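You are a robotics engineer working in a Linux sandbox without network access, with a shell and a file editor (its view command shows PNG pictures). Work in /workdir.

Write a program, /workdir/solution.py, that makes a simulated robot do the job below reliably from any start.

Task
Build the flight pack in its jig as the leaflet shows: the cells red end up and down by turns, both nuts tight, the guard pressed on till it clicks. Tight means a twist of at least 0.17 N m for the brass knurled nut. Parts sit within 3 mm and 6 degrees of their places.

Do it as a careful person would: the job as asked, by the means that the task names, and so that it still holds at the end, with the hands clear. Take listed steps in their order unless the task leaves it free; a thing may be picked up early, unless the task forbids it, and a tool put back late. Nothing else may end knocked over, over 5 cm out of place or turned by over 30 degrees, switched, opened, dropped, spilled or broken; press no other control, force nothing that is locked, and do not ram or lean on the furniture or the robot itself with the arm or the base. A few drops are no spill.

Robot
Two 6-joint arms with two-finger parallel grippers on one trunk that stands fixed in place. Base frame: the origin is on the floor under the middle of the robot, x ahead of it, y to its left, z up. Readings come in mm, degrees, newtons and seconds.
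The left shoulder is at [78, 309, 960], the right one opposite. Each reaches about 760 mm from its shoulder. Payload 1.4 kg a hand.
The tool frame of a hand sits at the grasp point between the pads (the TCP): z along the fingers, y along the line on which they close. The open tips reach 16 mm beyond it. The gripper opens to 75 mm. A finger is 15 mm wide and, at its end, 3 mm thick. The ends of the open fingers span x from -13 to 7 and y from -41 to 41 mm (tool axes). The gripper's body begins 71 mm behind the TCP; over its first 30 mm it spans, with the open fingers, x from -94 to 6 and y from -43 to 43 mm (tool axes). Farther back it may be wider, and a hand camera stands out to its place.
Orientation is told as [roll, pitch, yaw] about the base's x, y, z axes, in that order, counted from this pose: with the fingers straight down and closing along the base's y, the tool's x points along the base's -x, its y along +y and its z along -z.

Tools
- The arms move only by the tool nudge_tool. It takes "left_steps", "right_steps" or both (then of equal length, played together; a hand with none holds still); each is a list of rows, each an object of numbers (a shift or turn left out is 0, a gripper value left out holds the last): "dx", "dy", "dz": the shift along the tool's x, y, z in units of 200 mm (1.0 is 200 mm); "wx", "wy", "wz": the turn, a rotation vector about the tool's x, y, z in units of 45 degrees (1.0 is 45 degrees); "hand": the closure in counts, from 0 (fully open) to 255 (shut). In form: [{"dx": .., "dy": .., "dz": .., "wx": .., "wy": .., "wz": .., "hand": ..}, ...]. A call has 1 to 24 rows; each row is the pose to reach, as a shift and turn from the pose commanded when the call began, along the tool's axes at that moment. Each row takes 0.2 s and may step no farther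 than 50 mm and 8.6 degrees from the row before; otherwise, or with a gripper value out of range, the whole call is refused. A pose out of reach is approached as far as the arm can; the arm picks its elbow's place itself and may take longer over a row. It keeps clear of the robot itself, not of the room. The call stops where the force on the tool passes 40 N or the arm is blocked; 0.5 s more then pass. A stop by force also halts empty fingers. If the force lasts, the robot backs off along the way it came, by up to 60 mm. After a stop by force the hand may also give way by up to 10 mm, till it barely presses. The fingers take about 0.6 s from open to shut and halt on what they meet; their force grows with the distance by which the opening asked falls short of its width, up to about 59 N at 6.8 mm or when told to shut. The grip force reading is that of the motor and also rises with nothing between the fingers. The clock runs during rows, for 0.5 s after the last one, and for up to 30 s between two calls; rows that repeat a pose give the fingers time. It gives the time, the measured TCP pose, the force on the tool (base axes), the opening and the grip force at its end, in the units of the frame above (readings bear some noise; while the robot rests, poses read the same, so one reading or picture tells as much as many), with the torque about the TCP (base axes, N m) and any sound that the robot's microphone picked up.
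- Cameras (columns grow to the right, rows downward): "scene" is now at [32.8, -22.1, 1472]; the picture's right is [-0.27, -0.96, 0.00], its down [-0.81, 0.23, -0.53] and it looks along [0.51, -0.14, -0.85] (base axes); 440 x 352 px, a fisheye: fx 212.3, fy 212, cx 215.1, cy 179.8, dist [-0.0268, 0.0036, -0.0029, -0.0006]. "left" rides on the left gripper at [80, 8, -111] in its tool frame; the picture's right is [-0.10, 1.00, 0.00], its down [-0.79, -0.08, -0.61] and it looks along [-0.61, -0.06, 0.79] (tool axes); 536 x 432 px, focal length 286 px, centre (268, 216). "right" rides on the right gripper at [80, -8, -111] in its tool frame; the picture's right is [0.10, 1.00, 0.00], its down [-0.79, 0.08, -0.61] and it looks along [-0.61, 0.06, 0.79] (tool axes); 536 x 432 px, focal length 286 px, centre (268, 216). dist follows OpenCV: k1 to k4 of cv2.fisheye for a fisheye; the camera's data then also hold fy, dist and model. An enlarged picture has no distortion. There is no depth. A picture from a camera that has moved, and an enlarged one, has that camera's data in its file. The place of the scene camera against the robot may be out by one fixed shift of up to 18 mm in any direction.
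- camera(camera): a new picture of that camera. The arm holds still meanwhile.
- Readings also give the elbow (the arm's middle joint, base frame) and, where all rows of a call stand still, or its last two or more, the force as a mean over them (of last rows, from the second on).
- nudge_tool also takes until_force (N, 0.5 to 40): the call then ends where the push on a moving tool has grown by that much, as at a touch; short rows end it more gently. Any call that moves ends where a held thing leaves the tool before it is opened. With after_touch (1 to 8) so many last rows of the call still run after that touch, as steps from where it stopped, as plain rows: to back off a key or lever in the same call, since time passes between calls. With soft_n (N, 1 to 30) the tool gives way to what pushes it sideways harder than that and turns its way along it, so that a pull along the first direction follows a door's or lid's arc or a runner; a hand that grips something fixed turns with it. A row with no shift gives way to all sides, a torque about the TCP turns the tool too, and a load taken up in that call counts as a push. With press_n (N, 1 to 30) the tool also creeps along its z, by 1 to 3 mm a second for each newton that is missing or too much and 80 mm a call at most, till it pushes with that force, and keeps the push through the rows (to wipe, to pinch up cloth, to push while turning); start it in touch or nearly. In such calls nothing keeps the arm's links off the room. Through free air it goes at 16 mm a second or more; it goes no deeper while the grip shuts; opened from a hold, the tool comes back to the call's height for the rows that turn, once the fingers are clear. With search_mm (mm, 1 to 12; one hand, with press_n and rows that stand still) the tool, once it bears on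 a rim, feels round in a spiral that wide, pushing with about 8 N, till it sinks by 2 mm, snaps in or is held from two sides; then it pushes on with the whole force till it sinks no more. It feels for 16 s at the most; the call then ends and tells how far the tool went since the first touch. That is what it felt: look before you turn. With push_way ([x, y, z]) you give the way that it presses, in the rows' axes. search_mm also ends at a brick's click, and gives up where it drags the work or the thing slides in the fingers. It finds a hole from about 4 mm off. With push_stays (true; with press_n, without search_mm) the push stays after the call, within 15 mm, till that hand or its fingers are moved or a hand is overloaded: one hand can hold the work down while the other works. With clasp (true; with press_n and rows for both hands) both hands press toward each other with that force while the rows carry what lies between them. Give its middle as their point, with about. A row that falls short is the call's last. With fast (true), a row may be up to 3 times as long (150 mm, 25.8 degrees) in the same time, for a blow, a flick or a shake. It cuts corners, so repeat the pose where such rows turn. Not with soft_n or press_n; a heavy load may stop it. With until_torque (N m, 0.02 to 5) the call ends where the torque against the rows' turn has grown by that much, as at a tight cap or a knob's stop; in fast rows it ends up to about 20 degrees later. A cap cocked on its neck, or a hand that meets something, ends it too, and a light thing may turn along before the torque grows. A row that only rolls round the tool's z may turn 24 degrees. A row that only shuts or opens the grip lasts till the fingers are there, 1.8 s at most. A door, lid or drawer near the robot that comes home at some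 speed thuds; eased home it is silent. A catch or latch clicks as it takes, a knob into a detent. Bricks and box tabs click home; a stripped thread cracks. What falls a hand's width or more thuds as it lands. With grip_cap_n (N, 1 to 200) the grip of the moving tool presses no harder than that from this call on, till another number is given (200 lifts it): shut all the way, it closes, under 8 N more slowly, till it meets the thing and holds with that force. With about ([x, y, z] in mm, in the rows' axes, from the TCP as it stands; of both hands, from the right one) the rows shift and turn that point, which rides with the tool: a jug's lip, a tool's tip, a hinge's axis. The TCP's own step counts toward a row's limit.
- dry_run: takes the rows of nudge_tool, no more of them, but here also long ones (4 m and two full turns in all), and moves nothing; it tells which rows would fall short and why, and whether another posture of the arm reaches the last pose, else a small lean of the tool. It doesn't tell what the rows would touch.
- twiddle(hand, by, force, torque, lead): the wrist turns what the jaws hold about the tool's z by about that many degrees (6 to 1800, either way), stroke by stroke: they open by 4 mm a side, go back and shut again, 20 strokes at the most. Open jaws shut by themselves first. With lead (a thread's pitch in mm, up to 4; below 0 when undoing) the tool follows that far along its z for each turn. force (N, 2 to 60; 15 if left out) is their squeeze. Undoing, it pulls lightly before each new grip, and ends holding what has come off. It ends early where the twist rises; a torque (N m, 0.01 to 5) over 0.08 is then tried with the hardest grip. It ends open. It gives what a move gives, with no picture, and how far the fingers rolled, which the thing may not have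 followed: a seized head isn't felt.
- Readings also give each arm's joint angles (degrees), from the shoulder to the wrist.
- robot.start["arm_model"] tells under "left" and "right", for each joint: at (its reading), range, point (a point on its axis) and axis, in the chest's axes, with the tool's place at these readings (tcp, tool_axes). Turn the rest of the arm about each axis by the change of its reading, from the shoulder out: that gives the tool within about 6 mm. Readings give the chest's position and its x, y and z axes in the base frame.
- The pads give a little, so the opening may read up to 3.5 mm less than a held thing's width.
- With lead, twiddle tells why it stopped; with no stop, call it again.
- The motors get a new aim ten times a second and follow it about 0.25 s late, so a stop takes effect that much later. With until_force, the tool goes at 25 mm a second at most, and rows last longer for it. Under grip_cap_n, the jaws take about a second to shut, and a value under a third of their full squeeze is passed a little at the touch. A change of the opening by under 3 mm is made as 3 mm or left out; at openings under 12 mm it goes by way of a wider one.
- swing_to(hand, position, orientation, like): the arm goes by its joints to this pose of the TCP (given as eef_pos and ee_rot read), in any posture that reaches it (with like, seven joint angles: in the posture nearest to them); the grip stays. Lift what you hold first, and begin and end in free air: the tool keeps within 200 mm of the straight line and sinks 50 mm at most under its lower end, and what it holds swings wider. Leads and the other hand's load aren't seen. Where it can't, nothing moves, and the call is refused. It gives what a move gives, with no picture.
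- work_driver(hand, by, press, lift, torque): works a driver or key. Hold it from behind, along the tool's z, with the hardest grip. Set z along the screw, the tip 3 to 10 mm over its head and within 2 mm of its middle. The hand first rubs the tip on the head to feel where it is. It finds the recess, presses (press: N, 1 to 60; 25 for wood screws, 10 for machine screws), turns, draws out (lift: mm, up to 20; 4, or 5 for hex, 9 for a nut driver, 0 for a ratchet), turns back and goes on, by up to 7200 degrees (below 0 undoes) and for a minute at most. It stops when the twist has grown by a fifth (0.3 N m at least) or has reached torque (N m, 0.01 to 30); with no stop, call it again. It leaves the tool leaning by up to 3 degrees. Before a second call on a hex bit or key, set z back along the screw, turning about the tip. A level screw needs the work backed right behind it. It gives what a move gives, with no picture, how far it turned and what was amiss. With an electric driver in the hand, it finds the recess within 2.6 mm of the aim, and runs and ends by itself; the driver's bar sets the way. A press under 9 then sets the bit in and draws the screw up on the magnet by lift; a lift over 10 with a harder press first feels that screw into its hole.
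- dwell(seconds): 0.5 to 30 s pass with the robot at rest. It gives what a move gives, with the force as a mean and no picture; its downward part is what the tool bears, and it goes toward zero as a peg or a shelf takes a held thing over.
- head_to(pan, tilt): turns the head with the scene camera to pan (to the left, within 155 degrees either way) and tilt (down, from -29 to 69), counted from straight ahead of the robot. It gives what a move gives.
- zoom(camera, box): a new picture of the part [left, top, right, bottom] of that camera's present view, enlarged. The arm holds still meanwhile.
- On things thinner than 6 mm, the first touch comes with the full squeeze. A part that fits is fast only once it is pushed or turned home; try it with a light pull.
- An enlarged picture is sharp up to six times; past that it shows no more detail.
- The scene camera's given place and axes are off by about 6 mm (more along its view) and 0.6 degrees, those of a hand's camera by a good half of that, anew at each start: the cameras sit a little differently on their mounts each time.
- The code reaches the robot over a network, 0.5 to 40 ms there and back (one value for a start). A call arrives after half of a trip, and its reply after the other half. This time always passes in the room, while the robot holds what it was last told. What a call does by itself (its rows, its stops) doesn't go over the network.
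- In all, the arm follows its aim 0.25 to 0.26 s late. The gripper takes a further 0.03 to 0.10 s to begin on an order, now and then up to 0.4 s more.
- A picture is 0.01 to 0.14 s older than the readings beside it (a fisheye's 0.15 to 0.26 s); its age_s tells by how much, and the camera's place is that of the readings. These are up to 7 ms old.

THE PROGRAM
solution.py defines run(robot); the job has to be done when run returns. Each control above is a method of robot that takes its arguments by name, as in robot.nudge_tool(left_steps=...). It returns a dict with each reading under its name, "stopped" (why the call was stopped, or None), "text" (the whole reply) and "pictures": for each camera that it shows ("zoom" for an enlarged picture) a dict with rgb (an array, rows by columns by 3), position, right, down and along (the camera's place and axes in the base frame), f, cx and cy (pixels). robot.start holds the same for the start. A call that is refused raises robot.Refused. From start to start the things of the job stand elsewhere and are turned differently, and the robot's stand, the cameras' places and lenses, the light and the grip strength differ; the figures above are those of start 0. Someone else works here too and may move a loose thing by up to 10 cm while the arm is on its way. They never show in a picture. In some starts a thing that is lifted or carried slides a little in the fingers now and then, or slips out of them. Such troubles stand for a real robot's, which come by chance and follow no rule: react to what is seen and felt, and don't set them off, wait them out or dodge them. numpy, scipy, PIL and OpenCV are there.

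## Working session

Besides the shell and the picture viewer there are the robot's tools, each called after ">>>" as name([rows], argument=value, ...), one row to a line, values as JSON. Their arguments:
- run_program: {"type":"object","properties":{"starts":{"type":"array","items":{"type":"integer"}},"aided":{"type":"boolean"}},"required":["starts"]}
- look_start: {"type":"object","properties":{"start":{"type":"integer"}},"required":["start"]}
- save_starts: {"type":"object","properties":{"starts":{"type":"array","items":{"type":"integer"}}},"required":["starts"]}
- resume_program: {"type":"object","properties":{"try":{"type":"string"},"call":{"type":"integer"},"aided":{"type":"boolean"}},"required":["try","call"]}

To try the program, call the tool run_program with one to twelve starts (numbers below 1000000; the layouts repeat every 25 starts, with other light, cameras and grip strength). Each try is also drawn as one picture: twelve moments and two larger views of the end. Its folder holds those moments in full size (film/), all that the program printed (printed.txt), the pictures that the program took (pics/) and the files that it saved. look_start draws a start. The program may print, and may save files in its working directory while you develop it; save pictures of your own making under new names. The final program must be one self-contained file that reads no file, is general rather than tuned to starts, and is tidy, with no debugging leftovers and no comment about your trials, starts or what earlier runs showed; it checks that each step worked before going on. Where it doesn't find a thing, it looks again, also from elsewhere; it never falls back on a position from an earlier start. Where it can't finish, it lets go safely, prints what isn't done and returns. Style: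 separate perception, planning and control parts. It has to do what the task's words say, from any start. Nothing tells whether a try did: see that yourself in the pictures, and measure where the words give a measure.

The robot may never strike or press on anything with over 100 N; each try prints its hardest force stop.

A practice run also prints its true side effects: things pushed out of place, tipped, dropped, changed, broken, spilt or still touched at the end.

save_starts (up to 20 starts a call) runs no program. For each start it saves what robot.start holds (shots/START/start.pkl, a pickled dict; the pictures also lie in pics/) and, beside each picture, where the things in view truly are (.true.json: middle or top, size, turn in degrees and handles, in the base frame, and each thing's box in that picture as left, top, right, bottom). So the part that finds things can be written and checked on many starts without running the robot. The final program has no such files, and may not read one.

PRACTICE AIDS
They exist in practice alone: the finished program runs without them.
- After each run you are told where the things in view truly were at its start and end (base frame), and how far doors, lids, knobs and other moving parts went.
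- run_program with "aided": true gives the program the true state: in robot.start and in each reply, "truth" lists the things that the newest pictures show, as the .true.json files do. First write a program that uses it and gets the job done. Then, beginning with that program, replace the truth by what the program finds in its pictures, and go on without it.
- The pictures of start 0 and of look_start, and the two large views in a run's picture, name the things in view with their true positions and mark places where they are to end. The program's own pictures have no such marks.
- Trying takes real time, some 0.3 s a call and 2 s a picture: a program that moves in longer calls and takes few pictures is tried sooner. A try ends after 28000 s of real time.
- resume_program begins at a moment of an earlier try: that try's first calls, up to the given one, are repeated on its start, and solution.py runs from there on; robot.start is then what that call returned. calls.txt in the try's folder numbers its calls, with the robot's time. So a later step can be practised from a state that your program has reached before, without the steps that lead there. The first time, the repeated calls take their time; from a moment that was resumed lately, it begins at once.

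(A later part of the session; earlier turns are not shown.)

```bash
cd /workdir; cat src/a_base.py src/d_parts.py src/h_kin.py
```

```text
"""Builds the flight pack in its jig.

The file has four parts: geometry (poses, shapes of the parts), perception (finding the parts and
fitting their shapes to the pictures), planning (reach, clearance, grasps) and control (the arms
and the assembly steps). Lengths are in mm, angles in radians unless a name says degrees.
"""
import itertools
import re
from contextlib import suppress
from functools import cache, partial

import cv2
import numpy as np
from scipy.linalg import block_diag
from scipy.optimize import linprog
from scipy.spatial import ConvexHull
from scipy.spatial.transform import Rotation

cv2.setNumThreads(1)

# ======================================================================================
# Geometry
# ======================================================================================

DEG = np.pi / 180
UP = np.array([0.0, 0.0, 1.0])
FINGERS_DOWN = np.diag([-1.0, 1.0, -1.0])


def unit(v):
    v = np.asarray(v, float)
    return v / np.maximum(np.linalg.norm(v, axis=-1, keepdims=True), 1e-12)


def rot(vector):
    return Rotation.from_rotvec(vector).as_matrix()


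def rotvec(matrix):
    return Rotation.from_matrix(matrix).as_rotvec()


def pose(position=(0, 0, 0), axes=None):
    out = np.eye(4)
    out[:3, 3] = position
    if axes is not None:
        out[:3, :3] = axes
    return out


def flat_pose(x, y, z, yaw=0.0):
    return pose((x, y, z), rot(UP * yaw))


def inverse(t):
    return pose(-t[:3, :3].T @ t[:3, 3], t[:3, :3].T)


def apply(t, points):
    return np.asarray(points, float) @ t[:3, :3].T + t[:3, 3]


def shifted(t, shift):
    return pose(t[:3, 3] + shift, t[:3, :3])


def nudged(t, twist):
    """The pose after a small shift and turn along its own axes."""
    return t @ pose(twist[:3], rot(twist[3:]))


def twist_between(a, b):
    d = inverse(a) @ b
    return np.r_[d[:3, 3], rotvec(d[:3, :3])]


def displaced(tool, error):
    """A pose shifted, and turned about its own origin, along the base axes."""
    return pose(tool[:3, 3] + error[:3], rot(error[3:]) @ tool[:3, :3])


def displacement(a, b):
    return np.r_[b[:3, 3] - a[:3, 3], rotvec(b[:3, :3] @ a[:3, :3].T)]


def blend(a, b, share):
    turn = rotvec(a[:3, :3].T @ b[:3, :3])
    return pose(a[:3, 3] + share * (b[:3, 3] - a[:3, 3]), a[:3, :3] @ rot(turn * share))


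def yaw_of(t):
    return np.arctan2(t[1, 0], t[0, 0])


def tilt_of(t):
    return np.arccos(np.clip(t[2, 2], -1, 1))


def wrap(angle, period=2 * np.pi):
    return (angle + period / 2) % period - period / 2


def orthonormal(matrix):
    u, _, vt = np.linalg.svd(matrix)
    return u @ vt


def levelled(axes):
    """The axes after the least turn that sets one of them upright."""
    k = np.argmax(np.abs(axes[2]))
    nearest = axes[:, k] * np.sign(axes[2, k])
    return rot(unit(np.cross(nearest, UP)) * np.arccos(min(nearest[2], 1))) @ axes


def spread(shift, turn_deg):
    """Standard deviations of a pose along its own axes."""
    return np.r_[np.broadcast_to(shift, 3), np.broadcast_to(turn_deg, 3) * DEG].astype(float)


def lying_spread(freedom, t):
    """A spread given for an upright body, along the axes of one that may lie on its side."""
    return np.sqrt(freedom.reshape(2, 3) ** 2 @ levelled(t[:3, :3]) ** 2).ravel()


class Frame:
    """A pose that may ride on another frame; its home is where it is known to belong there."""

    def __init__(self, local, parent=None):
        self.local, self.parent, self.home = local, parent, None

    @property
    def world(self):
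        return self.local if self.parent is None else self.parent.world @ self.local

    def chain(self):
        return [self] + (self.parent.chain() if self.parent else [])

    def attach(self, parent):
        world = self.world
        self.parent, self.home = parent, None
        self.local = world if parent is None else inverse(parent.world) @ world


POSTS = (-75.0, 75.0)
POCKETS = [(i - 2.5) * 21.5 for i in range(6)]
RACK_HOLES = box_points((-52.0, 0.0, 52.0), (-28.0, 28.0))
CONNECTOR_X = 26.0
POST_TOP = 93.0


def bar(material, height):
    return Prism(material, 0, height, hx=84, hy=13.5, r=3)


def post_holes(radius, height):
    return [Prism(None, 0, height, x=x, r=radius, sides=False) for x in POSTS]


def patch(material, z, **outline):
    return Prism(material, z - 0.1, z + 0.05, rims='t', sides=False, **outline)


# Each shape has its long axis along x, its red end toward -x and its underside at z = 0.
SHAPES = dict(
    jig=Shape([Prism('grey', 5.5, 14.5, hx=94, hy=24, r=4), Prism('wood', 0, 5.5, hx=109.8, hy=34)],
              [Prism(None, 5.5, 14.5, hx=84.6, hy=14.1, sides=False)],
              [patch('red', 14.55, x=-90, hx=3.9, hy=20), Prism('red', 5.8, 14.1, x=-79, y=-24, hx=13, hy=0.1)]),
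    rack=Shape([Prism('wood', 0, 19.6, hx=74, hy=48)],
               [Prism(None, 4, 19.6, x=x, y=y, r=10.1, rims='t', sides=False) for x, y in RACK_HOLES], step=4),
    stand=Shape([Prism('wood', 0, 3.4, hx=62, hy=20)] + [Prism('wood', 3.4, 13.4, x=x, hx=3.9, hy=17.9)
                                                         for x in (-50, 50)], step=4),
    shell=Shape([bar('black', 23.9)] + [Prism(m, 23.9, 54.5, x=x, r=4.45) for m, x in zip(('red', 'steel'), POSTS)]
                + [Prism('steel', 54.5, POST_TOP, x=x, r=2.5, rims='') for x in POSTS],
                [Prism(None, 4, 23.9, x=x, r=9.56, rims='t', sides=False) for x in POCKETS],
                [Prism(('red', 'white')[i % 2], 11.6, 22, x=x, y=y, hx=6.1, hy=0.1)
                 for i, x in enumerate(POCKETS) for y in (-13.5, 13.5)]
                + [patch('gold', 4.05, x=x, r=4.9) for x in POCKETS]),
    cell=Shape([Prism('teal', 0, 52.7, r=9), Prism('red', 52.7, 63.9, r=9, rims='t'),
                Prism('steel', 63.9, 65, r=4.4, rims='t', sides=False)],
               marks=[Prism('steel', -0.05, 0.1, r=7.2, rims='b', sides=False)]),
    spacer=Shape([bar('orange', 9.8)],
                 [Prism(None, 0, 9.8, x=x, r=9.74, sides=False) for x in POCKETS] + post_holes(2.83, 9.8)),
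    board=Shape([bar('green', 1.8), Prism('yellow', 1.8, 12, x=CONNECTOR_X, hx=10.5, hy=6.6, r=1.5, rims='b'),
                 Prism('yellow', 12, 19.4, x=CONNECTOR_X, hx=7.8, hy=4, r=1.5, rims='t')], post_holes(2.87, 1.8),
                [patch('copper', 1.8, x=x, y=-9.3, hx=17.1, hy=1.7) for x in (-43, 0, 43)]),
    cover=Shape([bar('blue', 9.7)],
                post_holes(2.72, 9.7) + [Prism(None, 0, 9.7, x=CONNECTOR_X, hx=11.64, hy=7.64, sides=False)]),
    nut=Shape([Prism('brass', 4.5, 12.5, r=11.5, rims='b'), Prism('brass', 4.5, 13, r=11, rims='t', sides=False),
               Prism('brass', 0, 4.5, r=6.5, rims='b', sides=False)],
              marks=[patch('black', 13, r=2.8), Prism('black', -0.05, 0.1, r=2.8, rims='b', sides=False)], step=1.2),
    guard=Shape([Prism('red', 0, 14.1, hx=10.4, hy=6.6, r=2)],
                [Prism(None, 0, 12, hx=8.4, hy=4.6, rims='b', sides=False)], step=1.5),
    leaflet=Shape([Prism('table', 0, 290, y=5, hx=220, hy=5)], step=14))

# How many times a shape looks the same in a full turn about its z; 0 for a round one.
SYMMETRY = dict(jig=1, rack=2, stand=2, shell=1, cell=0, spacer=2, board=1, cover=1, nut=0, guard=2)


def resting(name, turn):
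    """The pose of a shape that is turned over like that and lies on the plane z = 0, its middle over the origin."""
    shape, axes = SHAPES[name], rot(np.array(turn) * DEG)
    middle = axes @ shape.centre
    return pose((-middle[0], -middle[1], -(shape.corners @ axes.T)[:, 2].min()), axes)


UPRIGHT, OVER, SIDEWAYS, ENDWAYS = (0, 0, 0), (180, 0, 0), (90, 0, 0), (0, 90, 0)
RESTS = dict(shell=[UPRIGHT], spacer=[UPRIGHT], board=[UPRIGHT], cover=[UPRIGHT], cell=[UPRIGHT, OVER, SIDEWAYS],
             nut=[UPRIGHT, OVER, SIDEWAYS], guard=[UPRIGHT, OVER, SIDEWAYS, ENDWAYS])
STOCK = dict(shell=1, board=1, spacer=1, cover=1, cell=6, nut=2, guard=1)


def distinct_yaws(name, rest, step_deg):
    """Turns about the vertical that give a resting shape all its different looks."""
    count = SYMMETRY[name] if rest in (UPRIGHT, OVER) else 1
    return np.arange(0, 360 / count if count else 1, step_deg) * DEG


class Slot:
    """Where a kind of part goes on its base, how far above that it first meets the base, the play that it has
    there, and the height from which it is brought down."""

    def __init__(self, name, local, entry, play, rise):
        self.name, self.local, self.entry, self.play, self.rise = name, local, entry, play, rise


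COVER_TOP = 81.0
THREAD_LENGTH, THREAD_PITCH = 4.7, 0.8
SHELL_SLOT = Slot('shell', pose((0, 0, 6)), 9, 0.6, 28)
CELL_SLOTS = [Slot('cell', pose((x, 0, 4)) @ resting('cell', rest), 19.9, 0.55, 76)
              for first, rest in ((0, UPRIGHT), (1, OVER)) for x in POCKETS[first::2]]
PLATE_SLOTS = [Slot(name, pose((0, 0, level)), POST_TOP - level, 1.0, POST_TOP - level + 18)
               for name, level in (('spacer', 55), ('board', 69), ('cover', 71))]
NUT_SLOTS = [Slot('nut', pose((x, 0, COVER_TOP + THREAD_LENGTH)), POST_TOP - COVER_TOP - THREAD_LENGTH, 1.0, 26)
             for x in POSTS]
GUARD_SLOT = Slot('guard', pose((CONNECTOR_X, 0, COVER_TOP)), 7.4, 0.6, 26)
SLOTS = [SHELL_SLOT, *CELL_SLOTS, *PLATE_SLOTS, *NUT_SLOTS, GUARD_SLOT]
ON_TABLE = Slot('table', np.eye(4), 0, 3.0, 30)


def finger_piece(sections, sign):
    """Sections give z, the front and back x, and the thickness at front and back."""
    return Hull([(x, sign * t, z) for z, front, back, thick, thin in sections
                 for x, t in ((front, 0), (front, thick), (back, 0), (back, thin))])


FINGER_SECTIONS = [(16, 6.2, -5.8, 2.7, 2.2), (-12.8, 7.8, -26.5, 6.4, 2.5), (-42, 8.6, -46, 17.7, 5),
                   (-68, 9.3, -100, 27.8, 14)]
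FINGER_HULLS = {sign: [finger_piece(FINGER_SECTIONS[k:k + 2], sign) for k in range(3)] for sign in (-1, 1)}
PALM_HULLS = [
    Hull(box_points((-96, 10), (-46, 46), (-105, -67))),
    Hull(box_points((-80, -8), (-36, 36), (-200, -105))),
    Hull([(x, y, z) for x, z in ((64, -92), (100, -120), (82, -146), (0, -130), (0, -110)) for y in (-30, 30)])]


# ======================================================================================
# Planning
# ======================================================================================

MOVING_JOINTS = [0, 1, 3, 4, 5, 6]


def skew(v):
    return np.array([[0, -v[2], v[1]], [v[2], 0, -v[0]], [-v[1], v[0], 0]])


class Kinematics:
    """Forward and inverse kinematics of one arm, in the terms of its readings."""

    def __init__(self, start, side):
        model = start['arm_model'][side]
        chest = pose(start['chest position'], orthonormal(np.array(start['chest axes']).T))
        self.zero = np.array(model['at'])[MOVING_JOINTS] * DEG
        self.limits = np.array(model['range'])[MOVING_JOINTS] * DEG
        self.points = apply(chest, np.array(model['point'])[MOVING_JOINTS])
        self.axes = unit(np.array(model['axis'])[MOVING_JOINTS] @ chest[:3, :3].T)
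        self.tool = chest @ pose(model['tcp'], orthonormal(np.array(model['tool_axes']).T))
        tool, points, axes = self.chain(np.array([0, 0, 90, 90, 90, 0]) * DEG)
        self.base = points[0]
        self.signs = np.sign([axes[0, 2], axes[4, 0], axes[5, 2]])
        wrist = np.r_[points[5, :2], points[4, 2]]
        self.wrist = apply(inverse(tool), wrist)
        self.shoulder = np.array([points[1, 0] - self.base[0], points[1, 2]])
        self.upper = points[2, 2] - points[1, 2]
        fore = points[3] - points[2]
        self.fore, self.fore_angle = np.hypot(fore[0], fore[2]), np.arctan2(fore[0], fore[2])
        self.link = points[3, 2] - wrist[2]

    def chain(self, q):
        t, points, axes = np.eye(4), [], []
        for point, axis, angle in zip(self.points, self.axes, q - self.zero):
            points.append(apply(t, point))
            axes.append(t[:3, :3] @ axis)
            k = skew(axis)
            turn = np.eye(3) + np.sin(angle) * k + (1 - np.cos(angle)) * k @ k
            t = t @ pose(point - turn @ point, turn)
        return t @ self.tool, np.array(points), np.array(axes)

    def forward(self, q):
        return self.chain(q)[0]

    def jacobian(self, q):
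        """Shift and turn of the tool along the base axes for each joint."""
        tool, points, axes = self.chain(q)
        return np.vstack([np.cross(axes, tool[:3, 3] - points).T, axes.T])

    def solve(self, tools):
        """Joint angles for one or many tool poses, and the angle left to the nearest limit."""
        axes = tools[..., :3, :3]
        wrist = tools[..., :3, 3] + axes @ self.wrist
        dx, dy = wrist[..., 0] - self.base[0], wrist[..., 1] - self.base[1]
        swing = np.arctan2(dy, dx)
        m = axes @ FINGERS_DOWN
        c, s = np.cos(swing)[..., None], np.sin(swing)[..., None]
        row0, row1 = c * m[..., 0, :] + s * m[..., 1, :], c * m[..., 1, :] - s * m[..., 0, :]
        pitch = np.arctan2(row0[..., 2], m[..., 2, 2])
        side = np.arcsin(np.clip(-row1[..., 2], -1, 1))
        roll = np.arctan2(row1[..., 0], row1[..., 1])
        r = np.hypot(dx, dy) + self.link * np.sin(pitch) - self.shoulder[0]
        z = wrist[..., 2] + self.link * np.cos(pitch) - self.shoulder[1]
        cosine = (r * r + z * z - self.upper ** 2 - self.fore ** 2) / (2 * self.upper * self.fore)
        bend = np.arccos(np.clip(cosine, -1, 1))
        q2 = np.arctan2(r, z) - np.arctan2(self.fore * np.sin(bend), self.upper + self.fore * np.cos(bend))
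        q3 = bend - self.fore_angle + np.pi / 2
        q = np.stack([self.signs[0] * swing, q2, q3, pitch + np.pi - q2 - q3, np.pi / 2 + self.signs[1] * side,
                      self.signs[2] * roll], -1)
        room = np.minimum(q - self.limits[:, 0], self.limits[:, 1] - q).min(-1)
        return q, np.minimum(room, np.where(cosine < 1, (bend - 14 * DEG) / 2, 1 - cosine - 7 * DEG))

    def exact(self, tool):
        q = self.solve(tool)[0]
        for _ in range(2):
            at = self.forward(q)
            miss = np.r_[tool[:3, 3] - at[:3, 3], 200 * rotvec(tool[:3, :3] @ at[:3, :3].T)]
            j = self.jacobian(q) * np.repeat([1, 200], 3)[:, None]
            q = q + np.linalg.solve(j.T @ j + 20 * np.eye(6), j.T @ miss)
        return q



    def fused(self, angles, tool):
        """The posture that suits both the rounded joint readings and the rounded pose reading."""
        scale = 1 / spread(0.1, 0.04)
        j = self.jacobian(angles) * scale[:, None]
        miss = displacement(self.forward(angles), tool) * scale
        return angles + np.linalg.solve(j.T @ j + np.eye(6) / (0.04 * DEG) ** 2, j.T @ miss)
```

```bash
cd /workdir; cat src/i_plan.py
```

```text
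TIP = np.array([0.0, 0.0, 10.0])
TIP_CORNERS = np.array([[6.2, 0, 16], [-5.8, 0, 16], [-26.5, 0, -12.8]])
FULL_OPENING = 75.0
LEAST_ROOM = 5 * DEG
LEAST_GAP = 1.2
LIFT = 30.0
REGRASP_COST = 3.0


class Surroundings:
    """Tells how far the gripper and what it holds stay from the things on the table and from the room."""

    FAR = 40.0
    FINGERS = FINGER_HULLS[1]
    FINGER_CORNERS = np.vstack([hull.corners for hull in FINGERS])
    PALM_CORNERS = np.vstack([hull.corners for hull in PALM_HULLS])

    def __init__(self, scene, without=()):
        bodies = [body for body in [*scene.bodies, scene.leaflet] if body not in without]
        self.points = np.vstack([body.skin for body in bodies]).T.astype(np.float32, order='C')
        self.walls = np.array([-inverse(wall)[0] for wall in scene.walls])

    def near(self, frame, low, high):
        """The points near a box, in its frame."""
        back = inverse(frame).astype(np.float32)
        local = back[:3, :3] @ self.points + back[:3, 3:]
        return local[:, ((local > low[:, None] - self.FAR) & (local < high[:, None] + self.FAR)).all(0)].T

    def from_walls(self, points):
        return (points @ self.walls[:, :3].T + self.walls[:, 3]).min()

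    def from_hulls(self, hulls, points):
        return min((hull.planes[:, :3] @ points.T + hull.planes[:, 3:]).max(0).min(initial=self.FAR) for hull in hulls)

    def gripper(self, tool, opening, extra=np.zeros((0, 3))):
        """Extra points count as things too; the bulky parts behind the fingers are given a wider berth."""
        local = np.vstack([self.near(tool, np.array([-100, -66, -200]), np.array([100, 66, 16])),
                           apply(inverse(tool), extra)])
        folded = np.c_[local[:, 0], np.abs(local[:, 1]) - opening / 2, local[:, 2]]
        fingers = self.FINGER_CORNERS + (0, opening / 2, 0)
        bulk = apply(tool, np.vstack([self.PALM_CORNERS, fingers[16:], fingers[16:] * (1, -1, 1)]))
        tips = apply(tool, np.vstack([fingers[:8], fingers[:8] * (1, -1, 1)]))
        bulk_gap = min(self.from_hulls(PALM_HULLS, local), bulk[:, 2].min() - TABLE_Z, self.from_walls(bulk))
        return min(self.from_hulls(self.FINGERS, folded), self.from_walls(tips), bulk_gap - 4)

    def part(self, shape, place):
        local = self.near(place, shape.low, shape.high)
        gap = self.FAR
        for p in shape.solids:
            out = np.abs(local - (p.x, p.y, (p.z0 + p.z1) / 2)) - (p.hx, p.hy, (p.z1 - p.z0) / 2)
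            if p.round:
                out = np.c_[np.hypot(local[:, 0] - p.x, local[:, 1] - p.y) - p.r, out[:, 2]]
            gap = (np.linalg.norm(np.maximum(out, 0), axis=1) + np.minimum(out.max(1), 0)).min(initial=gap)
        return min(gap, self.from_walls(apply(place, shape.corners)))

    def travel(self, tool, opening, held):
        """Clearance in free flight, where the table counts as well."""
        gap = min(self.gripper(tool, opening), lowest_corner(tool, TIP_CORNERS) - TABLE_Z)
        if held is not None:
            place = tool @ held.local
            gap = min(gap, self.part(held.shape, place), apply(place, held.shape.corners)[:, 2].min() - TABLE_Z)
        return gap


def lowest_corner(poses, corners):
    return poses[..., 2, 3] + (poses[..., 2, :3] @ corners.T).min(-1)


class Grasps:
    """The ways to hold a kind of part: tool poses in its frame, its width between the fingers, and a cost."""

    def __init__(self, spots, turns, leans=range(-50, 51, 5)):
        """Spots give where the fingertips go and what that costs; turns give the closing way and the width."""
        rows = []
        for (*point, cost), (turn, width), lean in itertools.product(spots, turns.items(), leans):
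            axes = rot(UP * turn * DEG) @ rot((0, lean * DEG, 0)) @ FINGERS_DOWN
            rows.append((pose(point - axes @ TIP, axes), width, cost))
        self.holds, self.widths, self.costs = map(np.array, zip(*rows))


def bar_spots(heights):
    return [(x, 0, z, (x / 45) ** 2 + cost) for x in (-72, *range(-60, 61, 15), 72) for z, cost in heights.items()]


ANY_LEAN = range(-180, 180, 5)
FLAT_BAR_GRASPS = Grasps(bar_spots({7.8: 0, 9.6: 0.3, 11.5: 1.5}), {0: 27, 180: 27})
GRASPS = dict(
    shell=Grasps(bar_spots({18.5: 0, 21: 0.3})[2:-2], {0: 27, 180: 27}), spacer=FLAT_BAR_GRASPS, cover=FLAT_BAR_GRASPS,
    board=Grasps([(CONNECTOR_X, 0, 12.6, 0)], {0: 13.2, 90: 21, 180: 13.2, 270: 21}),
    cell=Grasps([(0, 0, 53, 0), (0, 0, 12, 0), (0, 0, 58, 0.5), (0, 0, 7, 0.5)], {0: 18}, ANY_LEAN),
    nut=Grasps([(0, 0, 9.5, 0), (0, 0, 11, 0.2)], {0: 22.6}, ANY_LEAN),
    guard=Grasps([(0, 0, 9, 0), (0, 0, 11, 0.2)], {0: 13.2, 90: 20.8, 180: 13.2, 270: 20.8}, ANY_LEAN))


@cache
def spins(name, round_count=36):
    """The turns about its own z that leave a kind of part looking the same."""
    count = SYMMETRY[name] or round_count
    return np.array([flat_pose(0, 0, 0, 2 * np.pi * k / count) for k in range(count)])


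def reach_costs(arm, tools, rise):
    """Infinite where the arm cannot hold the tool so; low for an upright hand and joints far from their ends."""
    costs = np.full(tools.shape[:-2], np.inf)
    sound = (tools[..., 2, 2] < -0.4) & (np.abs(tools[..., 2, 1]) < 0.2)
    sound[sound] = ((lowest_corner(tools[sound], TIP_CORNERS) > TABLE_Z + 0.9)
                    & (lowest_corner(tools[sound], Surroundings.PALM_CORNERS) > TABLE_Z + 5))
    tools = tools[sound]
    lean = np.arccos(np.minimum(-tools[:, 2, 2], 1)) / (42 * DEG)
    tools[:, :3, 3] -= arm.errors.base_shift
    room = arm.kin.solve(tools)[1]
    tools[:, 2, 3] += rise
    room = np.minimum(room, arm.kin.solve(tools)[1])
    cost = 3 * np.maximum(0, 1 - room / (20 * DEG)) ** 2 + lean ** 4 + 0.5 * lean ** 2
    costs[sound] = np.where(room > LEAST_ROOM, cost, np.inf)
    return costs


class Stop:
    """A place where a part is taken or left, how far the hand must rise over it, and how much its costs weigh."""

    def __init__(self, name, place, rise, around, weight=1.0):
        self.name, self.place, self.rise, self.around, self.weight = name, place, rise, around, weight
        self.itself = apply(place, SHAPES[name].skin)
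        self.crowdings, self.reach = {}, {}

    def tools(self, picks=slice(None)):
        return (self.place @ spins(self.name))[None] @ GRASPS[self.name].holds[picks, None]

    def reach_costs(self, arm):
        if arm not in self.reach:
            self.reach[arm] = self.weight * reach_costs(arm, self.tools(), self.rise)
        return self.reach[arm]

    def crowding(self, grasp, spin):
        """The cost of the gripper's nearness to things on its way down, and the opening that gives the most room."""
        if (grasp, spin) not in self.crowdings:
            tool, width = self.tools([grasp])[0, spin], GRASPS[self.name].widths[grasp]
            shut, options = self.around.gripper(tool, width) + 2, []
            for play in (9.0, 6.0, 3.5):
                gap = min(play, shut)
                for height in np.linspace(0, self.rise, 4):
                    if gap >= LEAST_GAP:
                        gap = min(gap, self.around.gripper(shifted(tool, UP * height), width + 2 * play, self.itself))
                options.append((gap, width + 2 * play))
                if gap >= min(0.7 * play, shut) or gap < -7:
                    break
            gap, opening = max(options)
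            cost = 2.5 * max(0, 1 - gap / 6) ** 2 + 1.2 * (shut < 2.8) if gap >= LEAST_GAP else np.inf
            self.crowdings[grasp, spin] = cost, opening
        return self.crowdings[grasp, spin]

    def best_spin(self, arm, grasp):
        """The cheapest of the part's like-looking turns for a grasp: cost, tool pose and opening."""
        best, costs = (np.inf, None, None), self.reach_costs(arm)[grasp]
        for spin in np.argsort(costs):
            if costs[spin] >= best[0]:
                break
            crowding, opening = self.crowding(grasp, spin)
            cost = costs[spin] + self.weight * crowding
            if cost < best[0]:
                best = (cost, self.tools([grasp])[0, spin], opening)
        return best

    def least_costs(self, arms):
        """For each arm and grasp, the cost as far as reach alone tells."""
        return np.array([self.reach_costs(arm).min(1) for arm in arms])

    def full_costs(self, arms):
        return np.array([[self.best_spin(arm, k)[0] for k in range(len(GRASPS[self.name].holds))] for arm in arms])


class Transfer:
    """One arm takes a part with one grasp and leaves it elsewhere."""

    def __init__(self, arm, grasp, cost, source, target):
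        self.arm, self.grasp, self.cost, self.source, self.target = arm, grasp, cost, source, target
        self.part = self.slot = None
        self.width = GRASPS[target.name].widths[grasp]
        _, take_tool, self.take_opening = source.best_spin(arm, grasp)
        _, leave_tool, self.leave_opening = target.best_spin(arm, grasp)
        self.hold = inverse(source.place) @ take_tool
        self.place = leave_tool @ inverse(self.hold)


def plan_transfer(arms, source, target, extra=0.0, limit=np.inf):
    """The cheapest way to move a part between two stops with one grasp, or None; extra costs go by arm and grasp."""
    own = GRASPS[source.name].costs + np.array([[0.25 * arm.parked] for arm in arms]) + extra
    bounds = own + source.least_costs(arms) + target.least_costs(arms)
    best = None
    for side, grasp in zip(*np.unravel_index(np.argsort(bounds, axis=None), bounds.shape)):
        if bounds[side, grasp] >= limit:
            break
        cost = own[side, grasp] + source.best_spin(arms[side], grasp)[0]
        if cost < limit:
            cost += target.best_spin(arms[side], grasp)[0]
        if cost < limit:
            best, limit = Transfer(arms[side], grasp, cost, source, target), cost
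    return best


def clear_rise(scene, part):
    """How far a part has to be lifted to come free of what is round it."""
    others = Surroundings(scene, [part])
    return next((rise for rise in np.arange(LIFT, 90, 10)
                 if others.part(part.shape, shifted(part.world, UP * (rise - 8))) > 0.5), 90)


def table_stops(scene, part, count, random):
    """Free places on the table where a part could be put down, with room for the fingers round it."""
    around, jig = Surroundings(scene, [part]), shifted(scene.jig.world, (18, 0, 0))
    rests, stops = [rest for rest in RESTS[part.name] if rest != OVER or part.name == 'cell'], []
    for _ in range(40 * count):
        x, y, yaw = random.uniform((scene.front, -520, 0), (620, 520, 2 * np.pi))
        place = flat_pose(x, y, TABLE_Z, yaw) @ resting(part.name, rests[len(stops) % len(rests)])
        corners = apply(place, part.shape.corners)
        off_jig = (np.abs(apply(inverse(jig), corners)[:, :2]) - (130, 78)).max(1).min() > 0
        if corners[:, 0].min() > scene.front + 20 and off_jig and around.part(part.shape, place) > 24:
            stops.append(Stop(part.name, place, LIFT, around))
            if len(stops) == count:
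                break
    return stops


def plan_by_way_of(arms, source, stops, goal, extra=0.0, limit=np.inf):
    """The first transfer of the cheapest way to a goal with one to three stops on the table, or None."""
    own = GRASPS[source.name].costs + REGRASP_COST
    there = np.array([stop.least_costs(arms) for stop in stops], np.float32)
    holding = goal.full_costs(arms)
    for _ in range(3):
        onward = (there + own + holding).min((1, 2))
        holding = np.minimum(holding, (there + onward[:, None, None]).min(0))
    onward = np.minimum(onward, 50)
    bounds = (there + source.full_costs(arms) + extra).min((1, 2)) + onward
    best = None
    for k in np.argsort(bounds)[:30]:
        if bounds[k] >= limit:
            break
        plan = plan_transfer(arms, source, stops[k], extra, limit - onward[k])
        check = plan and plan_transfer(arms, stops[k], goal)
        if plan:
            plan.cost += check.cost + REGRASP_COST if check else onward[k] + 1
            if plan.cost < limit:
                best, limit = plan, plan.cost
    return best


class Pull:
    """Shut fingertips go down behind one end of a flat bar and swing that end round toward the arm."""

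    TIP_HEIGHT, START_GAP = 1.5, 11.0

    def __init__(self, arm, part, contact, angle, axes):
        self.arm, self.part, self.contact, self.angle, self.axes = arm, part, np.array(contact), angle, axes
        self.cost, self.slot = np.inf, None

    def places(self):
        """Friction makes the bar turn about a point beyond its middle."""
        x, y = self.contact
        pivot = pose((x - np.sign(x) * np.hypot(x, self.part.shape.high[0]), 0, 0))
        angles = -np.sign(x * y) * np.arange(0, self.angle + 0.01, 3 * DEG)
        return np.array([self.part.world @ pivot @ flat_pose(0, 0, 0, angle) @ inverse(pivot) for angle in angles])

    def tools(self):
        """Tool poses from a start clear of the bar; the finger's front edge bears on the bar's far top edge."""
        edge = np.r_[self.contact, self.part.shape.high[2]]
        start = apply(self.part.world, edge + (0, np.sign(edge[1]) * self.START_GAP, 0))
        points = np.array([start, *(apply(place, edge) for place in self.places())])
        way = self.axes[:, 2]
        corners = points + way * (TABLE_Z + self.TIP_HEIGHT - points[:, 2:]) / way[2]
        return np.array([pose(corner - self.axes @ TIP_CORNERS[0], self.axes) for corner in corners])


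def plan_pull(arms, part, scene, goal):
    """The pull that leaves a bar where it is easiest to go on with it, or None."""
    around, with_part = Surroundings(scene, [part]), Surroundings(scene)
    holding, options = goal.full_costs(arms), []
    for x, y, angle in box_points((-70, -52, 52, 70), (-13.5, 13.5), np.array([30, 45, 60, 75]) * DEG):
        places = Pull(None, part, (x, y), angle, None).places()
        onward = 0
        for place in places[[-3, -1]]:
            there = Stop(part.name, place, LIFT, around).least_costs(arms) + GRASPS[part.name].costs
            onward = max(onward, min((there + holding).min(), there.min() + REGRASP_COST + 4))
        crowding = max(0, 6 - min(around.part(part.shape, place) for place in places[2::2]))
        at_edge = apply(places[-1], part.shape.corners)[:, 0].min() < scene.front + 30
        for arm, turn, lean in box_points(arms, (-20, 0, 20), range(20, 51, 5)) if not at_edge else []:
            way = apply(part.world, (x, y, 0)) - arm.kin.base
            axes = rot(UP * (np.arctan2(way[1], way[0]) + turn * DEG)) @ rot((0, -lean * DEG, 0)) @ FINGERS_DOWN
            pull = Pull(arm, part, (x, y), angle, axes)
            if np.isfinite(onward):
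                reach = reach_costs(arm, pull.tools()[[0, -1]], LIFT).max()
                pull.cost = onward + 0.6 * reach + crowding + 2 * angle + abs(turn) / 40
                options.append(pull)
    for pull in sorted(options, key=lambda pull: pull.cost)[:300]:
        tools = pull.tools()
        descent = [with_part.gripper(shifted(tools[0], UP * height), 0) for height in (0, LIFT / 2, LIFT)]
        if np.isfinite(pull.cost) and min(descent) > 2 and min(around.gripper(tool, 0) for tool in tools[::2]) > 3:
            return pull
    return None


def plan_put_down(arm, scene, random):
    """A near, free place on the table that suits the grip on a held part, and the opening to let go of it with."""
    part, options = arm.held, []
    for stop in table_stops(scene, part, 300, random):
        places = stop.place @ spins(part.name)
        costs = reach_costs(arm, places @ inverse(part.local), LIFT)
        costs += np.linalg.norm(stop.place[:3, 3] - part.centre) / 100
        options.append((costs.min(), places[costs.argmin()], stop.around))
    for cost, place, around in sorted(options, key=lambda option: option[0]):
        if np.isfinite(cost) and around.gripper(place @ inverse(part.local), arm.opening + 14) > 3:
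            return place, arm.opening + 14
    raise Trouble(f'no place to put the {part.name} down')


class Planner:
    """Chooses the next move toward filling a slot: the part itself, a new grasp on it, or something in its way."""

    FAIR_COST = 9.0

    def __init__(self, scene, arms):
        self.scene, self.arms = scene, arms
        self.random = np.random.default_rng(0)
        self.doubts = {name: np.zeros((len(arms), len(grasps.holds))) for name, grasps in GRASPS.items()}

    def distrust(self, plan):
        """Makes grasps like one that failed a little dearer."""
        if isinstance(plan, Pull):
            return
        holds = GRASPS[plan.part.name].holds
        apart = ((holds - holds[plan.grasp])[:, :3] ** 2 / (0.15, 0.15, 0.15, 400)).sum((1, 2))
        self.doubts[plan.part.name][self.arms.index(plan.arm)] += np.exp(-apart)

    def source(self, part):
        return Stop(part.name, part.world, clear_rise(self.scene, part), Surroundings(self.scene, [part]))

    def goal(self, part, slot):
        place = self.scene.base_for(slot).world @ slot.local
        return Stop(part.name, place, slot.rise, Surroundings(self.scene, [part]), 1.5)

    def by_table(self, part, source, goal, limit=np.inf):
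        stops = table_stops(self.scene, part, 250, self.random)
        return plan_by_way_of(self.arms, source, stops, goal, self.doubts[part.name], limit)

    def aside(self, part):
        """A move that takes a part out of the way, to where it will be easy to fetch."""
        source = self.source(part)
        plan = self.by_table(part, source, self.goal(part, next(slot for slot in SLOTS if slot.name == part.name)))
        for stop in table_stops(self.scene, part, 40, self.random) if plan is None else []:
            plan = plan or plan_transfer(self.arms, source, stop, self.doubts[part.name])
        if plan:
            plan.part = part
        return plan

    def onward(self, parts, slot):
        """The cheapest move that brings one of the parts to the slot, or nearer to it."""
        best, limit = None, np.inf
        ends = {part: (self.source(part), self.goal(part, slot)) for part in parts}
        for part in parts:
            plan = plan_transfer(self.arms, *ends[part], self.doubts[part.name], limit)
            if plan:
                plan.part, plan.slot, best, limit = part, slot, plan, plan.cost
        for part in sorted(parts, key=lambda part: -part.world[2, 2] * slot.local[2, 2])[:3]:
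            plan = self.by_table(part, *ends[part], limit) if limit > self.FAIR_COST else None
            if plan:
                plan.part, best, limit = part, plan, plan.cost
        if limit > self.FAIR_COST + 3 and slot.name in ('spacer', 'cover') and not is_propped(parts[0]):
            pull = plan_pull(self.arms, parts[0], self.scene, ends[parts[0]][1])
            best = pull if pull and pull.cost < limit + 3 else best
        return best

    def next_move(self, slot):
        loose, parts = self.scene.loose(), self.scene.loose(slot.name)
        if not parts:
            raise Trouble(f'no {slot.name} was found')
        parts = [part for part in parts if part.lies_on(self.scene.jig)] or parts
        for body in loose:
            if body not in parts and any(body.lies_on(under) for under in [self.scene.jig, *parts]):
                plan = self.aside(body)
                if plan:
                    return plan
        plan = self.onward(parts, slot)
        gaps = {body: Surroundings(self.scene, [b for b in self.scene.bodies if b is not body]).part(part.shape, part.world)
                for part in parts[:1] for body in loose if body not in parts and plan is None}
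        for body in sorted(gaps, key=gaps.get):
            plan = plan or (self.aside(body) if gaps[body] < Surroundings.FAR else None)
        if plan is None:
            raise Trouble(f'no way to move the {slot.name}')
        return plan


class Stroke:
    """The turn that an arm gives a nut on its post with one grip, clockwise from above."""

    OPENING = 44.0
    STEP, LONGEST = 5 * DEG, 170 * DEG
    HOLDS = Grasps([(0, 0, 14, 0)], {0: 23}, range(-55, 56, 5)).holds

    def __init__(self, arm, nut, hold, start, span):
        self.arm, self.nut, self.hold, self.start, self.span = arm, nut, hold, start, span

    def tool(self, angle, lift=0.0):
        return flat_pose(*(self.nut.world[:3, 3] + UP * lift), self.start - angle) @ self.hold

    def angles(self, end):
        return np.linspace(0, end, int(end / (8 * DEG)) + 2)

    def way_back(self, start):
        """Postures that take the open fingers back in an arch, well above the cover."""
        arch = [(start * (1 - share), 10 * np.sin(np.pi * share) ** 0.7) for share in np.linspace(0.05, 0.95, 13)]
        return [self.arm.posture_for(self.tool(angle, lift)) for angle, lift in [*arch, (0, 0)]]

    def turned(self):
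        """How far the hand has turned since the stroke's start."""
        return wrap(self.start - yaw_of(self.arm.tool.world @ inverse(self.hold)) - self.span / 2) + self.span / 2


def plan_stroke(arms, nut, around):
    """The longest stroke for a nut on its post, with the hand not leaning more than need be."""
    best, best_worth = None, -np.inf
    seat = apply(nut.parent.world, (nut.local[0, 3], 0, COVER_TOP))
    turns = np.array([flat_pose(*seat, yaw) for yaw in np.arange(0, 2 * np.pi - 0.01, Stroke.STEP)])
    for hold in Stroke.HOLDS:
        tools = turns @ hold
        clear = np.array([around.gripper(tool, Stroke.OPENING) > 2 for tool in tools])
        for arm in arms:
            span = -Stroke.STEP
            for k, fits in enumerate(np.tile(clear & (reach_costs(arm, tools, 16) < 4), 2)):
                span = min(span + Stroke.STEP, Stroke.LONGEST) if fits else -Stroke.STEP
                worth = np.log(max(span, 0.01)) - 0.8 * np.arccos(-hold[2, 2]) - 0.05 * arm.parked
                if span > 25 * DEG and worth > best_worth:
                    best, best_worth = Stroke(arm, nut, hold, k * Stroke.STEP, span), worth
    if best is None:
        raise Trouble('the nut is out of reach')
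    return best


ROW_SPAN = np.array([3.6, 3.6, 4.5, 6.0, 6.0, 7.0]) * DEG


def row_marks(route):
    """After how many rows each posture of a route is reached."""
    return np.r_[0, np.cumsum(np.abs(np.diff(route, axis=0) / ROW_SPAN).max(1) + 1e-6)]


class Router:
    """Finds postures that take an arm, with its fingers at that opening, clear of everything."""

    GAP, MOST_SHORTFALL = 20.0, 12.0
    LEAST_SHOULDER = -12 * DEG
    LEVERS = np.array([500, 500, 450, 300, 260, 130])
    SWING_FIRST = np.array([0.85, 0.15, 0.15, 0.15, 0.5, 0.5])

    def __init__(self, arm, scene, opening=None):
        self.arm, self.kin, self.around = arm, arm.kin, Surroundings(scene, [arm.held])
        self.opening = arm.opening if opening is None else opening

    def raised(self, q, level, tuck):
        """The posture with the elbow bent further and the shoulder tipped back till all is above a level."""
        held, limits = self.arm.held, self.kin.limits
        for lift in np.arange(0, 50, 2) * DEG:
            out = q + np.array([0, -lift - tuck / 2, tuck, lift - tuck / 2, 0, 0])
            out[2] += min(0, out[1] - self.LEAST_SHOULDER)
            out[1] = max(out[1], self.LEAST_SHOULDER)
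            out = np.clip(out, limits[:, 0] + LEAST_ROOM, limits[:, 1] - LEAST_ROOM)
            tool = self.kin.forward(out)
            lowest = lowest_corner(tool, TIP_CORNERS)
            if held is not None:
                lowest = min(lowest, lowest_corner(tool @ held.local, held.shape.corners))
            if lowest >= TABLE_Z + level:
                break
        return out

    def arches(self, start, goal):
        """Ways between two postures, the shortest first: direct, and over several levels."""
        routes = [[start, goal]]
        for level, tucks in itertools.product((45, 75, 105, 130, 160, 200), ((0, 0), (20, 0), (0, 20), (35, 35))):
            first, last = (self.raised(q, level, tuck * DEG) for q, tuck in zip((start, goal), tucks))
            inner, outer = sorted((first, last), key=lambda q: q[1])
            corner = inner + (outer - inner) * self.SWING_FIRST
            routes += [[start, first, last, goal], [start, first, corner, last, goal]]
        return sorted(routes, key=lambda route: row_marks(route)[-1])

    def shortfall(self, route, limit, growth=0.2):
        """How much the clearance along a route falls short of what is wanted, which grows away from its ends."""
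        lengths = np.r_[0, np.cumsum(np.abs(np.diff(route, axis=0) * self.LEVERS).sum(1) + 1e-6)]
        along = np.linspace(0, lengths[-1], int(lengths[-1] / 14) + 2)
        track = np.c_[route, [self.arm.error_at(q) for q in route]]
        track = np.array([np.interp(along, lengths, column) for column in track.T]).T

        def gap(k):
            tool = displaced(self.kin.forward(track[k, :6]), track[k, 6:])
            return self.around.travel(tool, self.opening, self.arm.held)

        wanted = np.minimum(np.minimum(gap(0) + growth * along, gap(-1) + growth * along[::-1]) - 3, self.GAP)
        shortfall = 0.0
        for k in np.argsort(np.arange(len(along)) % 6, kind='stable'):
            shortfall = max(shortfall, wanted[k] - gap(k))
            if shortfall > limit:
                break
        return shortfall

    def upright(self, q, rise):
        """The posture with the hand that much higher, and the shortfall on the way up to it."""
        if not rise:
            return q, 0.0
        top, room = self.kin.solve(shifted(self.kin.forward(q), UP * rise))
        return top, self.shortfall([q, top], np.inf, 0) * 3 if room > 2 * DEG else np.inf

    def plan(self, goal):
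        """The most direct route with room enough; in tight places it begins or ends straight up or down."""
        best, limit = None, self.MOST_SHORTFALL
        for rises in ((0, 0), (0, 60), (60, 0), (60, 60), (30, 30)):
            ends, shortfalls = zip(*map(self.upright, (self.arm.q, goal), rises))
            for route in self.arches(*ends) if limit > max(4, *shortfalls) else []:
                shortfall = max(self.shortfall(route, limit), *shortfalls)
                if shortfall < limit:
                    best, limit = [*route, goal], shortfall
                if limit <= max(shortfalls):
                    break
        if best is None:
            raise Trouble('no clear way for the arm')
        return best
```

```bash
cd /workdir; cat src/k_arm.py
```

```text
# ======================================================================================
# Control
# ======================================================================================

class Slip(Trouble):
    """The fingers lost their hold."""


class Stall(Trouble):
    """The twist against a turn has grown to the limit that was set."""


def closure(opening):
    return int(np.clip(round(255 * (1 - opening / FULL_OPENING)), 0, 255))


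class ArmErrors:
    """Learns from the pictures how the tool's true pose differs from the one that the motors tell.

    It is a Gaussian process over postures: a misplaced base, joint offsets that vary smoothly, and a local rest.
    """

    BASE = spread((12, 12, 4), (0.3, 0.3, 0.7)) ** 2
    JOINT_OFFSET = (np.array([0.6, 0.8, 0.8, 1.8, 1.8, 1.8]) * DEG) ** 2
    JOINT_CHANGE = (np.array([0.15, 0.3, 0.3, 0.5, 0.5, 0.5]) * DEG) ** 2
    LOCAL = spread(0.7, 0.25) ** 2
    PIVOT = np.array([500.0, 0.0, TABLE_Z])

    def __init__(self, kin):
        self.kin, self.samples = kin, []
        self.base_shift = np.zeros(3)

    def features(self, q):
        lever = skew(self.kin.forward(q)[:3, 3] - self.PIVOT)
        return np.block([[np.eye(3), -lever], [np.zeros((3, 3)), np.eye(3)]]), self.kin.jacobian(q)

    def kernel(self, a, b):
        (qa, na, base_a, joints_a), (qb, nb, base_b, joints_b) = a, b
        apart = ((qa[:, None] - qb) ** 2).sum(-1)
        joints = self.JOINT_OFFSET + self.JOINT_CHANGE * np.exp(-apart / (2 * 0.7 ** 2))[..., None]
        local = np.exp(-np.sqrt(apart) / 0.3 - np.abs(na[:, None] - nb) / 6)
        out = (np.einsum('aik,k,bjk->aibj', base_a, self.BASE, base_b, optimize=True)
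               + np.einsum('aik,abk,bjk->aibj', joints_a, joints, joints_b, optimize=True)
               + np.einsum('ab,ij->aibj', local, np.diag(self.LOCAL)))
        return out.reshape(6 * len(qa), -1)

    def add(self, q, error, covariance):
        number = self.samples[-1][1] + 1 if self.samples else 0
        self.samples.append((q, number, *self.features(q), error, covariance))
        if len(self.samples) > 45:
            postures = np.array([sample[0] for sample in self.samples])
            nearest = [np.linalg.norm(postures[k + 1:] - postures[k], axis=1).min() for k in range(len(postures) - 6)]
            del self.samples[int(np.argmin(nearest))]
        *self.inputs, errors, noises = map(np.array, zip(*self.samples))
        self.precision = np.linalg.inv(self.kernel(self.inputs, self.inputs) + block_diag(*noises))
        self.weights = self.precision @ errors.ravel()
        self.base_shift = (self.BASE * (self.inputs[2].reshape(-1, 6).T @ self.weights))[:3]

    def predict(self, q):
        """The expected error at a posture, and its covariance."""
        number = self.samples[-1][1] + 0.3 if self.samples else 0
        here = [np.array([item]) for item in (q, number, *self.features(q))]
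        own = self.kernel(here, here)
        if not self.samples:
            return np.zeros(6), own
        link = self.kernel(here, self.inputs)
        return link @ self.weights, own - link @ self.precision @ link.T


class Arm:
    """One arm with its gripper and camera. It moves by joint angles and allows for the joints' friction."""

    FRICTION = np.array([0.38, 1.4, 0.55, 0.52, 0.55, 0.6]) * DEG
    SCATTER = np.array([0.08, 0.25, 0.15, 0.1, 0.1, 0.2]) * DEG
    STIFFNESS = np.array([80, 80, 80, 10, 10, 10]) * 1000.0
    SHOULDER = np.eye(6)[1]

    def __init__(self, robot, side):
        self.robot, self.side = robot, side
        self.kin = Kinematics(robot.start, side)
        self.errors = ArmErrors(self.kin)
        self.tool = Frame(np.eye(4))
        self.jaws = {sign: Frame(np.eye(4), self.tool) for sign in (-1, 1)}
        self.fingers = [Body('finger', hull, np.eye(4), self.jaws[sign])
                        for sign in (-1, 1) for hull in FINGER_HULLS[sign]]
        self.bodies = self.fingers + [Body('palm', hull, np.eye(4), self.tool) for hull in PALM_HULLS]
        self.held, self.parked, self.shut, self.adrift, self.clicks = None, False, False, False, 0
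        self.lags = np.array([-self.FRICTION, self.FRICTION])
        self.take_readings(robot.start)
        self.command = self.read
        self.camera = Frame(inverse(self.read) @ camera_pose(robot.start['pictures'][side]), self.tool)
        sign = 1 if side == 'left' else -1
        self.park_posture = self.kin.exact(pose((200, 480 * sign, 980), rot(UP * sign * 45 * DEG) @ FINGERS_DOWN))

    def reading(self, name):
        return self.reply[f'{self.side}_{name}']

    def take_readings(self, reply):
        self.reply = reply
        axes = Rotation.from_euler('xyz', self.reading('ee_rot'), degrees=True).as_matrix() @ FINGERS_DOWN
        angles = np.array(self.reading('joint angles'))[MOVING_JOINTS] * DEG
        self.q = self.kin.fused(angles, pose(self.reading('eef_pos'), axes))
        self.read = self.kin.forward(self.q)
        self.opening = self.reading('width')
        self.clicks += bool(re.search('heard.*(snap|click)', reply['text']))
        self.tool.local = displaced(self.read, self.error_at(self.q))
        for sign, jaw in self.jaws.items():
            jaw.local = pose((0, sign * self.opening / 2, 0))

    def error_at(self, q):
        return self.errors.predict(q)[0]

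    def true_tool(self, q):
        return displaced(self.kin.forward(q), self.error_at(q))

    def posture_for(self, tool):
        """The joint readings at which the tool truly has that pose."""
        q = self.q if np.abs(self.kin.solve(tool)[0] - self.q).max() < 0.2 else self.kin.solve(tool)[0]
        for _ in range(3):
            q = self.kin.exact(displaced(tool, -self.error_at(q)))
        return q

    def nudge(self, rows, **options):
        self.parked = False
        self.shut = rows[-1]['hand'] == closure(0) if 'hand' in rows[-1] else self.shut
        self.take_readings(self.robot.nudge_tool(**{f'{self.side}_steps': rows}, **options))
        stop = self.reply['stopped'] or ('the arm fell short' if 'out of reach' in self.reply['text'] else None)
        if stop:
            self.command, self.adrift = self.read, True
            raise Slip(stop) if 'left the tool' in stop else Stall(stop) if 'torque' in stop else Trouble(stop)

    def send(self, postures, opening=None, **options):
        """Commands these joint angles, one row each."""
        aims = [self.kin.forward(q) for q in postures]
        poses = []
        for before, after in zip([self.command] + aims, aims):
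            twist = twist_between(before, after)
            count = int(max(np.linalg.norm(twist[:3]) / 48, np.linalg.norm(twist[3:]) / (8.2 * DEG))) + 1
            poses += [blend(before, after, (k + 1) / count) for k in range(count)]
        for first in range(0, len(poses), 24):
            rows = []
            for aim in poses[first:first + 24]:
                values = twist_between(self.command, aim) / np.repeat([200, 45 * DEG], 3)
                rows.append(dict(zip(('dx', 'dy', 'dz', 'wx', 'wy', 'wz'), map(float, values))))
                if opening is not None:
                    rows[-1]['hand'] = closure(opening)
            self.nudge(rows, **options)
            self.command = aim

    def anchor(self):
        """Makes the present pose the commanded one where a stop has left that unsure."""
        if self.adrift:
            self.command, self.adrift = self.read, False
            angles = Rotation.from_matrix(self.read[:3, :3] @ FINGERS_DOWN).as_euler('xyz', degrees=True)
            with suppress(self.robot.Refused):
                self.take_readings(self.robot.swing_to(hand=self.side, position=self.read[:3, 3].tolist(),
                                                       orientation=angles.tolist(), like=self.reading('joint angles')))

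    def wait(self, seconds):
        self.take_readings(self.robot.dwell(seconds=seconds))

    def lead(self, way):
        """How far commands must lie from the readings for joints that move down (-1), rest (0) or move up (1)."""
        return self.lags.mean(0) + way * (self.lags[1] - self.lags[0]) / 2

    def finish(self, commands, goal, way, opening=None):
        """Sends commands that end at a goal and then rest there, and learns what each joint trails.

        The robot ignores very small steps, so the last rows waver within the friction of the shoulder.
        """
        before, aim, rest = self.q, goal + self.lead(way), goal + self.lead(0)
        waver = self.SHOULDER * 0.5 * DEG
        ramp = [aim - way * waver * 2, aim - way * waver] if way[1] else [aim + waver, aim - waver]
        self.send([*commands, *ramp, aim, *[aim] * int(2 * abs(way[1])), rest + waver, rest], opening)
        gain = np.where(np.abs(self.q - before) < 0.07 * DEG, 0.8, 0.5)
        change = np.clip((goal - self.q) * gain, -0.3 * self.FRICTION, 0.3 * self.FRICTION)
        self.lags += change * [way < 0, way > 0]
        self.lags = np.clip(self.lags, np.outer([-1.9, 0.3], self.FRICTION), np.outer([-0.3, 1.9], self.FRICTION))

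    def follow(self, postures, opening=None, rest=True, **options):
        """Goes along the postures, leading each joint by what it trails in its direction of travel."""
        commands, way = [], np.zeros(6)
        path = np.array([self.q, *postures])
        for k, q in enumerate(postures):
            ahead = path[min(k + 2, len(postures))] - path[k]
            way = np.where(np.abs(ahead) > 0.1 * DEG, np.sign(ahead), way)
            commands.append(q + self.lead(way))
        if rest:
            self.finish(commands, postures[-1], way, opening)
        else:
            self.send(commands + commands[-1:], opening, **options)

    def relax(self):
        self.send([self.q + self.lead(0) + self.SHOULDER * waver * DEG for waver in (0.5, 0)])

    def trim(self, change):
        """Turns some joints by a little and leaves the others at rest."""
        self.finish([], self.q + change, np.sign(change))

    def push(self, point, force, rows=5):
        """Commands the joints so far past their places that they push a point straight down with that force."""
        lever = point - self.tool.world[:3, 3]
        wrench = np.r_[-UP, np.cross(lever, -UP)] * force
        goal = self.q + (self.kin.jacobian(self.q).T @ wrench) / self.STIFFNESS
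        start = self.kin.exact(self.command)
        self.send([start + (goal - start) * min(1, (k + 1) / rows) for k in range(rows + 2)])

    def best_trim(self, miss, slopes):
        """The change of few joints that is likely to leave the least of a miss; each one that moves adds scatter."""
        options = []
        for moving in map(np.array, box_points(*[(False, True)] * 6)[1:]):
            j = slopes[:, moving]
            step = -np.linalg.solve(j.T @ j + np.eye(moving.sum()) / (3 * DEG) ** 2, j.T @ miss)
            change = np.zeros(6)
            change[moving] = step
            left = ((miss + j @ step) ** 2).sum() + ((j * self.SCATTER[moving]) ** 2).sum()
            options.append((left + (step ** 2).sum() / (3 * DEG) ** 2, change))
        return min(options, key=lambda option: option[0])[1]

    def slopes(self, measure):
        """A measure of the tool's true pose, and how it changes with each joint."""
        tool = self.tool.world
        value = measure(tool)
        moves = self.kin.jacobian(self.q).T * 1e-4
        return value, np.array([(measure(displaced(tool, move)) - value) / 1e-4 for move in moves]).T

    def travel(self, route, opening=None):
        """Goes through the postures of a route with a soft start and end."""
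        self.anchor()
        corners = np.array([self.q, *route])
        marks = row_marks(corners)
        count = int(marks[-1]) + 4
        speed = np.minimum(1, np.minimum(np.arange(1, count + 1), np.arange(count, 0, -1)) / 4)
        along = np.cumsum(speed) / speed.sum() * marks[-1]
        self.follow(list(np.array([np.interp(along, marks, column) for column in corners.T]).T), opening)
        if np.abs(self.q - route[-1]).max() > 4 * DEG:
            self.adrift = True
            raise Trouble(f'the {self.side} arm did not get where it was sent')

    def line(self, tool, step=6.0):
        """Postures along the straight way to a true tool pose."""
        goal = self.kin.forward(self.posture_for(tool))
        twist = twist_between(self.read, goal)
        count = int(max(np.linalg.norm(twist[:3]) / step, np.linalg.norm(twist[3:]) / (step * 0.5 * DEG))) + 1
        return [self.kin.exact(blend(self.read, goal, (k + 1) / count)) for k in range(count)]

    def rise(self, height):
        self.follow(self.line(shifted(self.tool.world, UP * height)))

    def grip(self, opening, force=200):
        self.nudge([{'hand': closure(opening)}], grip_cap_n=force)

    def press(self, force):
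        """Lets the robot creep straight down till it pushes with that force."""
        self.nudge([{'dz': 0.0}] * 15, press_n=force, push_way=[float(v) for v in -self.tool.world[2, :3]])
        self.command, self.adrift = self.read, True

    def wide_view(self):
        return View(self.robot.camera(camera=self.side)['pictures'][self.side], self.camera)

    def close_views(self, wide, points):
        """An enlarged picture of these points, or none where it would add little to the wide one."""
        box = zoom_box(wide.project(points), wide.size, wide.size[0] / 4)
        if box[2] - box[0] > 0.7 * wide.size[0]:
            return []
        return [View(self.robot.zoom(camera=self.side, box=box)['pictures']['zoom'], self.camera)]

    def tool_spread(self):
        """How well the tool's pose is known, along its own axes."""
        axes = block_diag(*[self.read[:3, :3]] * 2)
        return np.sqrt(np.diag(axes.T @ self.errors.predict(self.q)[1] @ axes))

    def learn(self, covariance):
        """Takes the tool frame's present pose as measured."""
        axes = block_diag(*[self.tool.local[:3, :3]] * 2)
        noise = axes @ covariance @ axes.T + np.diag(spread(0.15, 0.06) ** 2)
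        self.errors.add(self.q, displacement(self.read, self.tool.local), noise)
```

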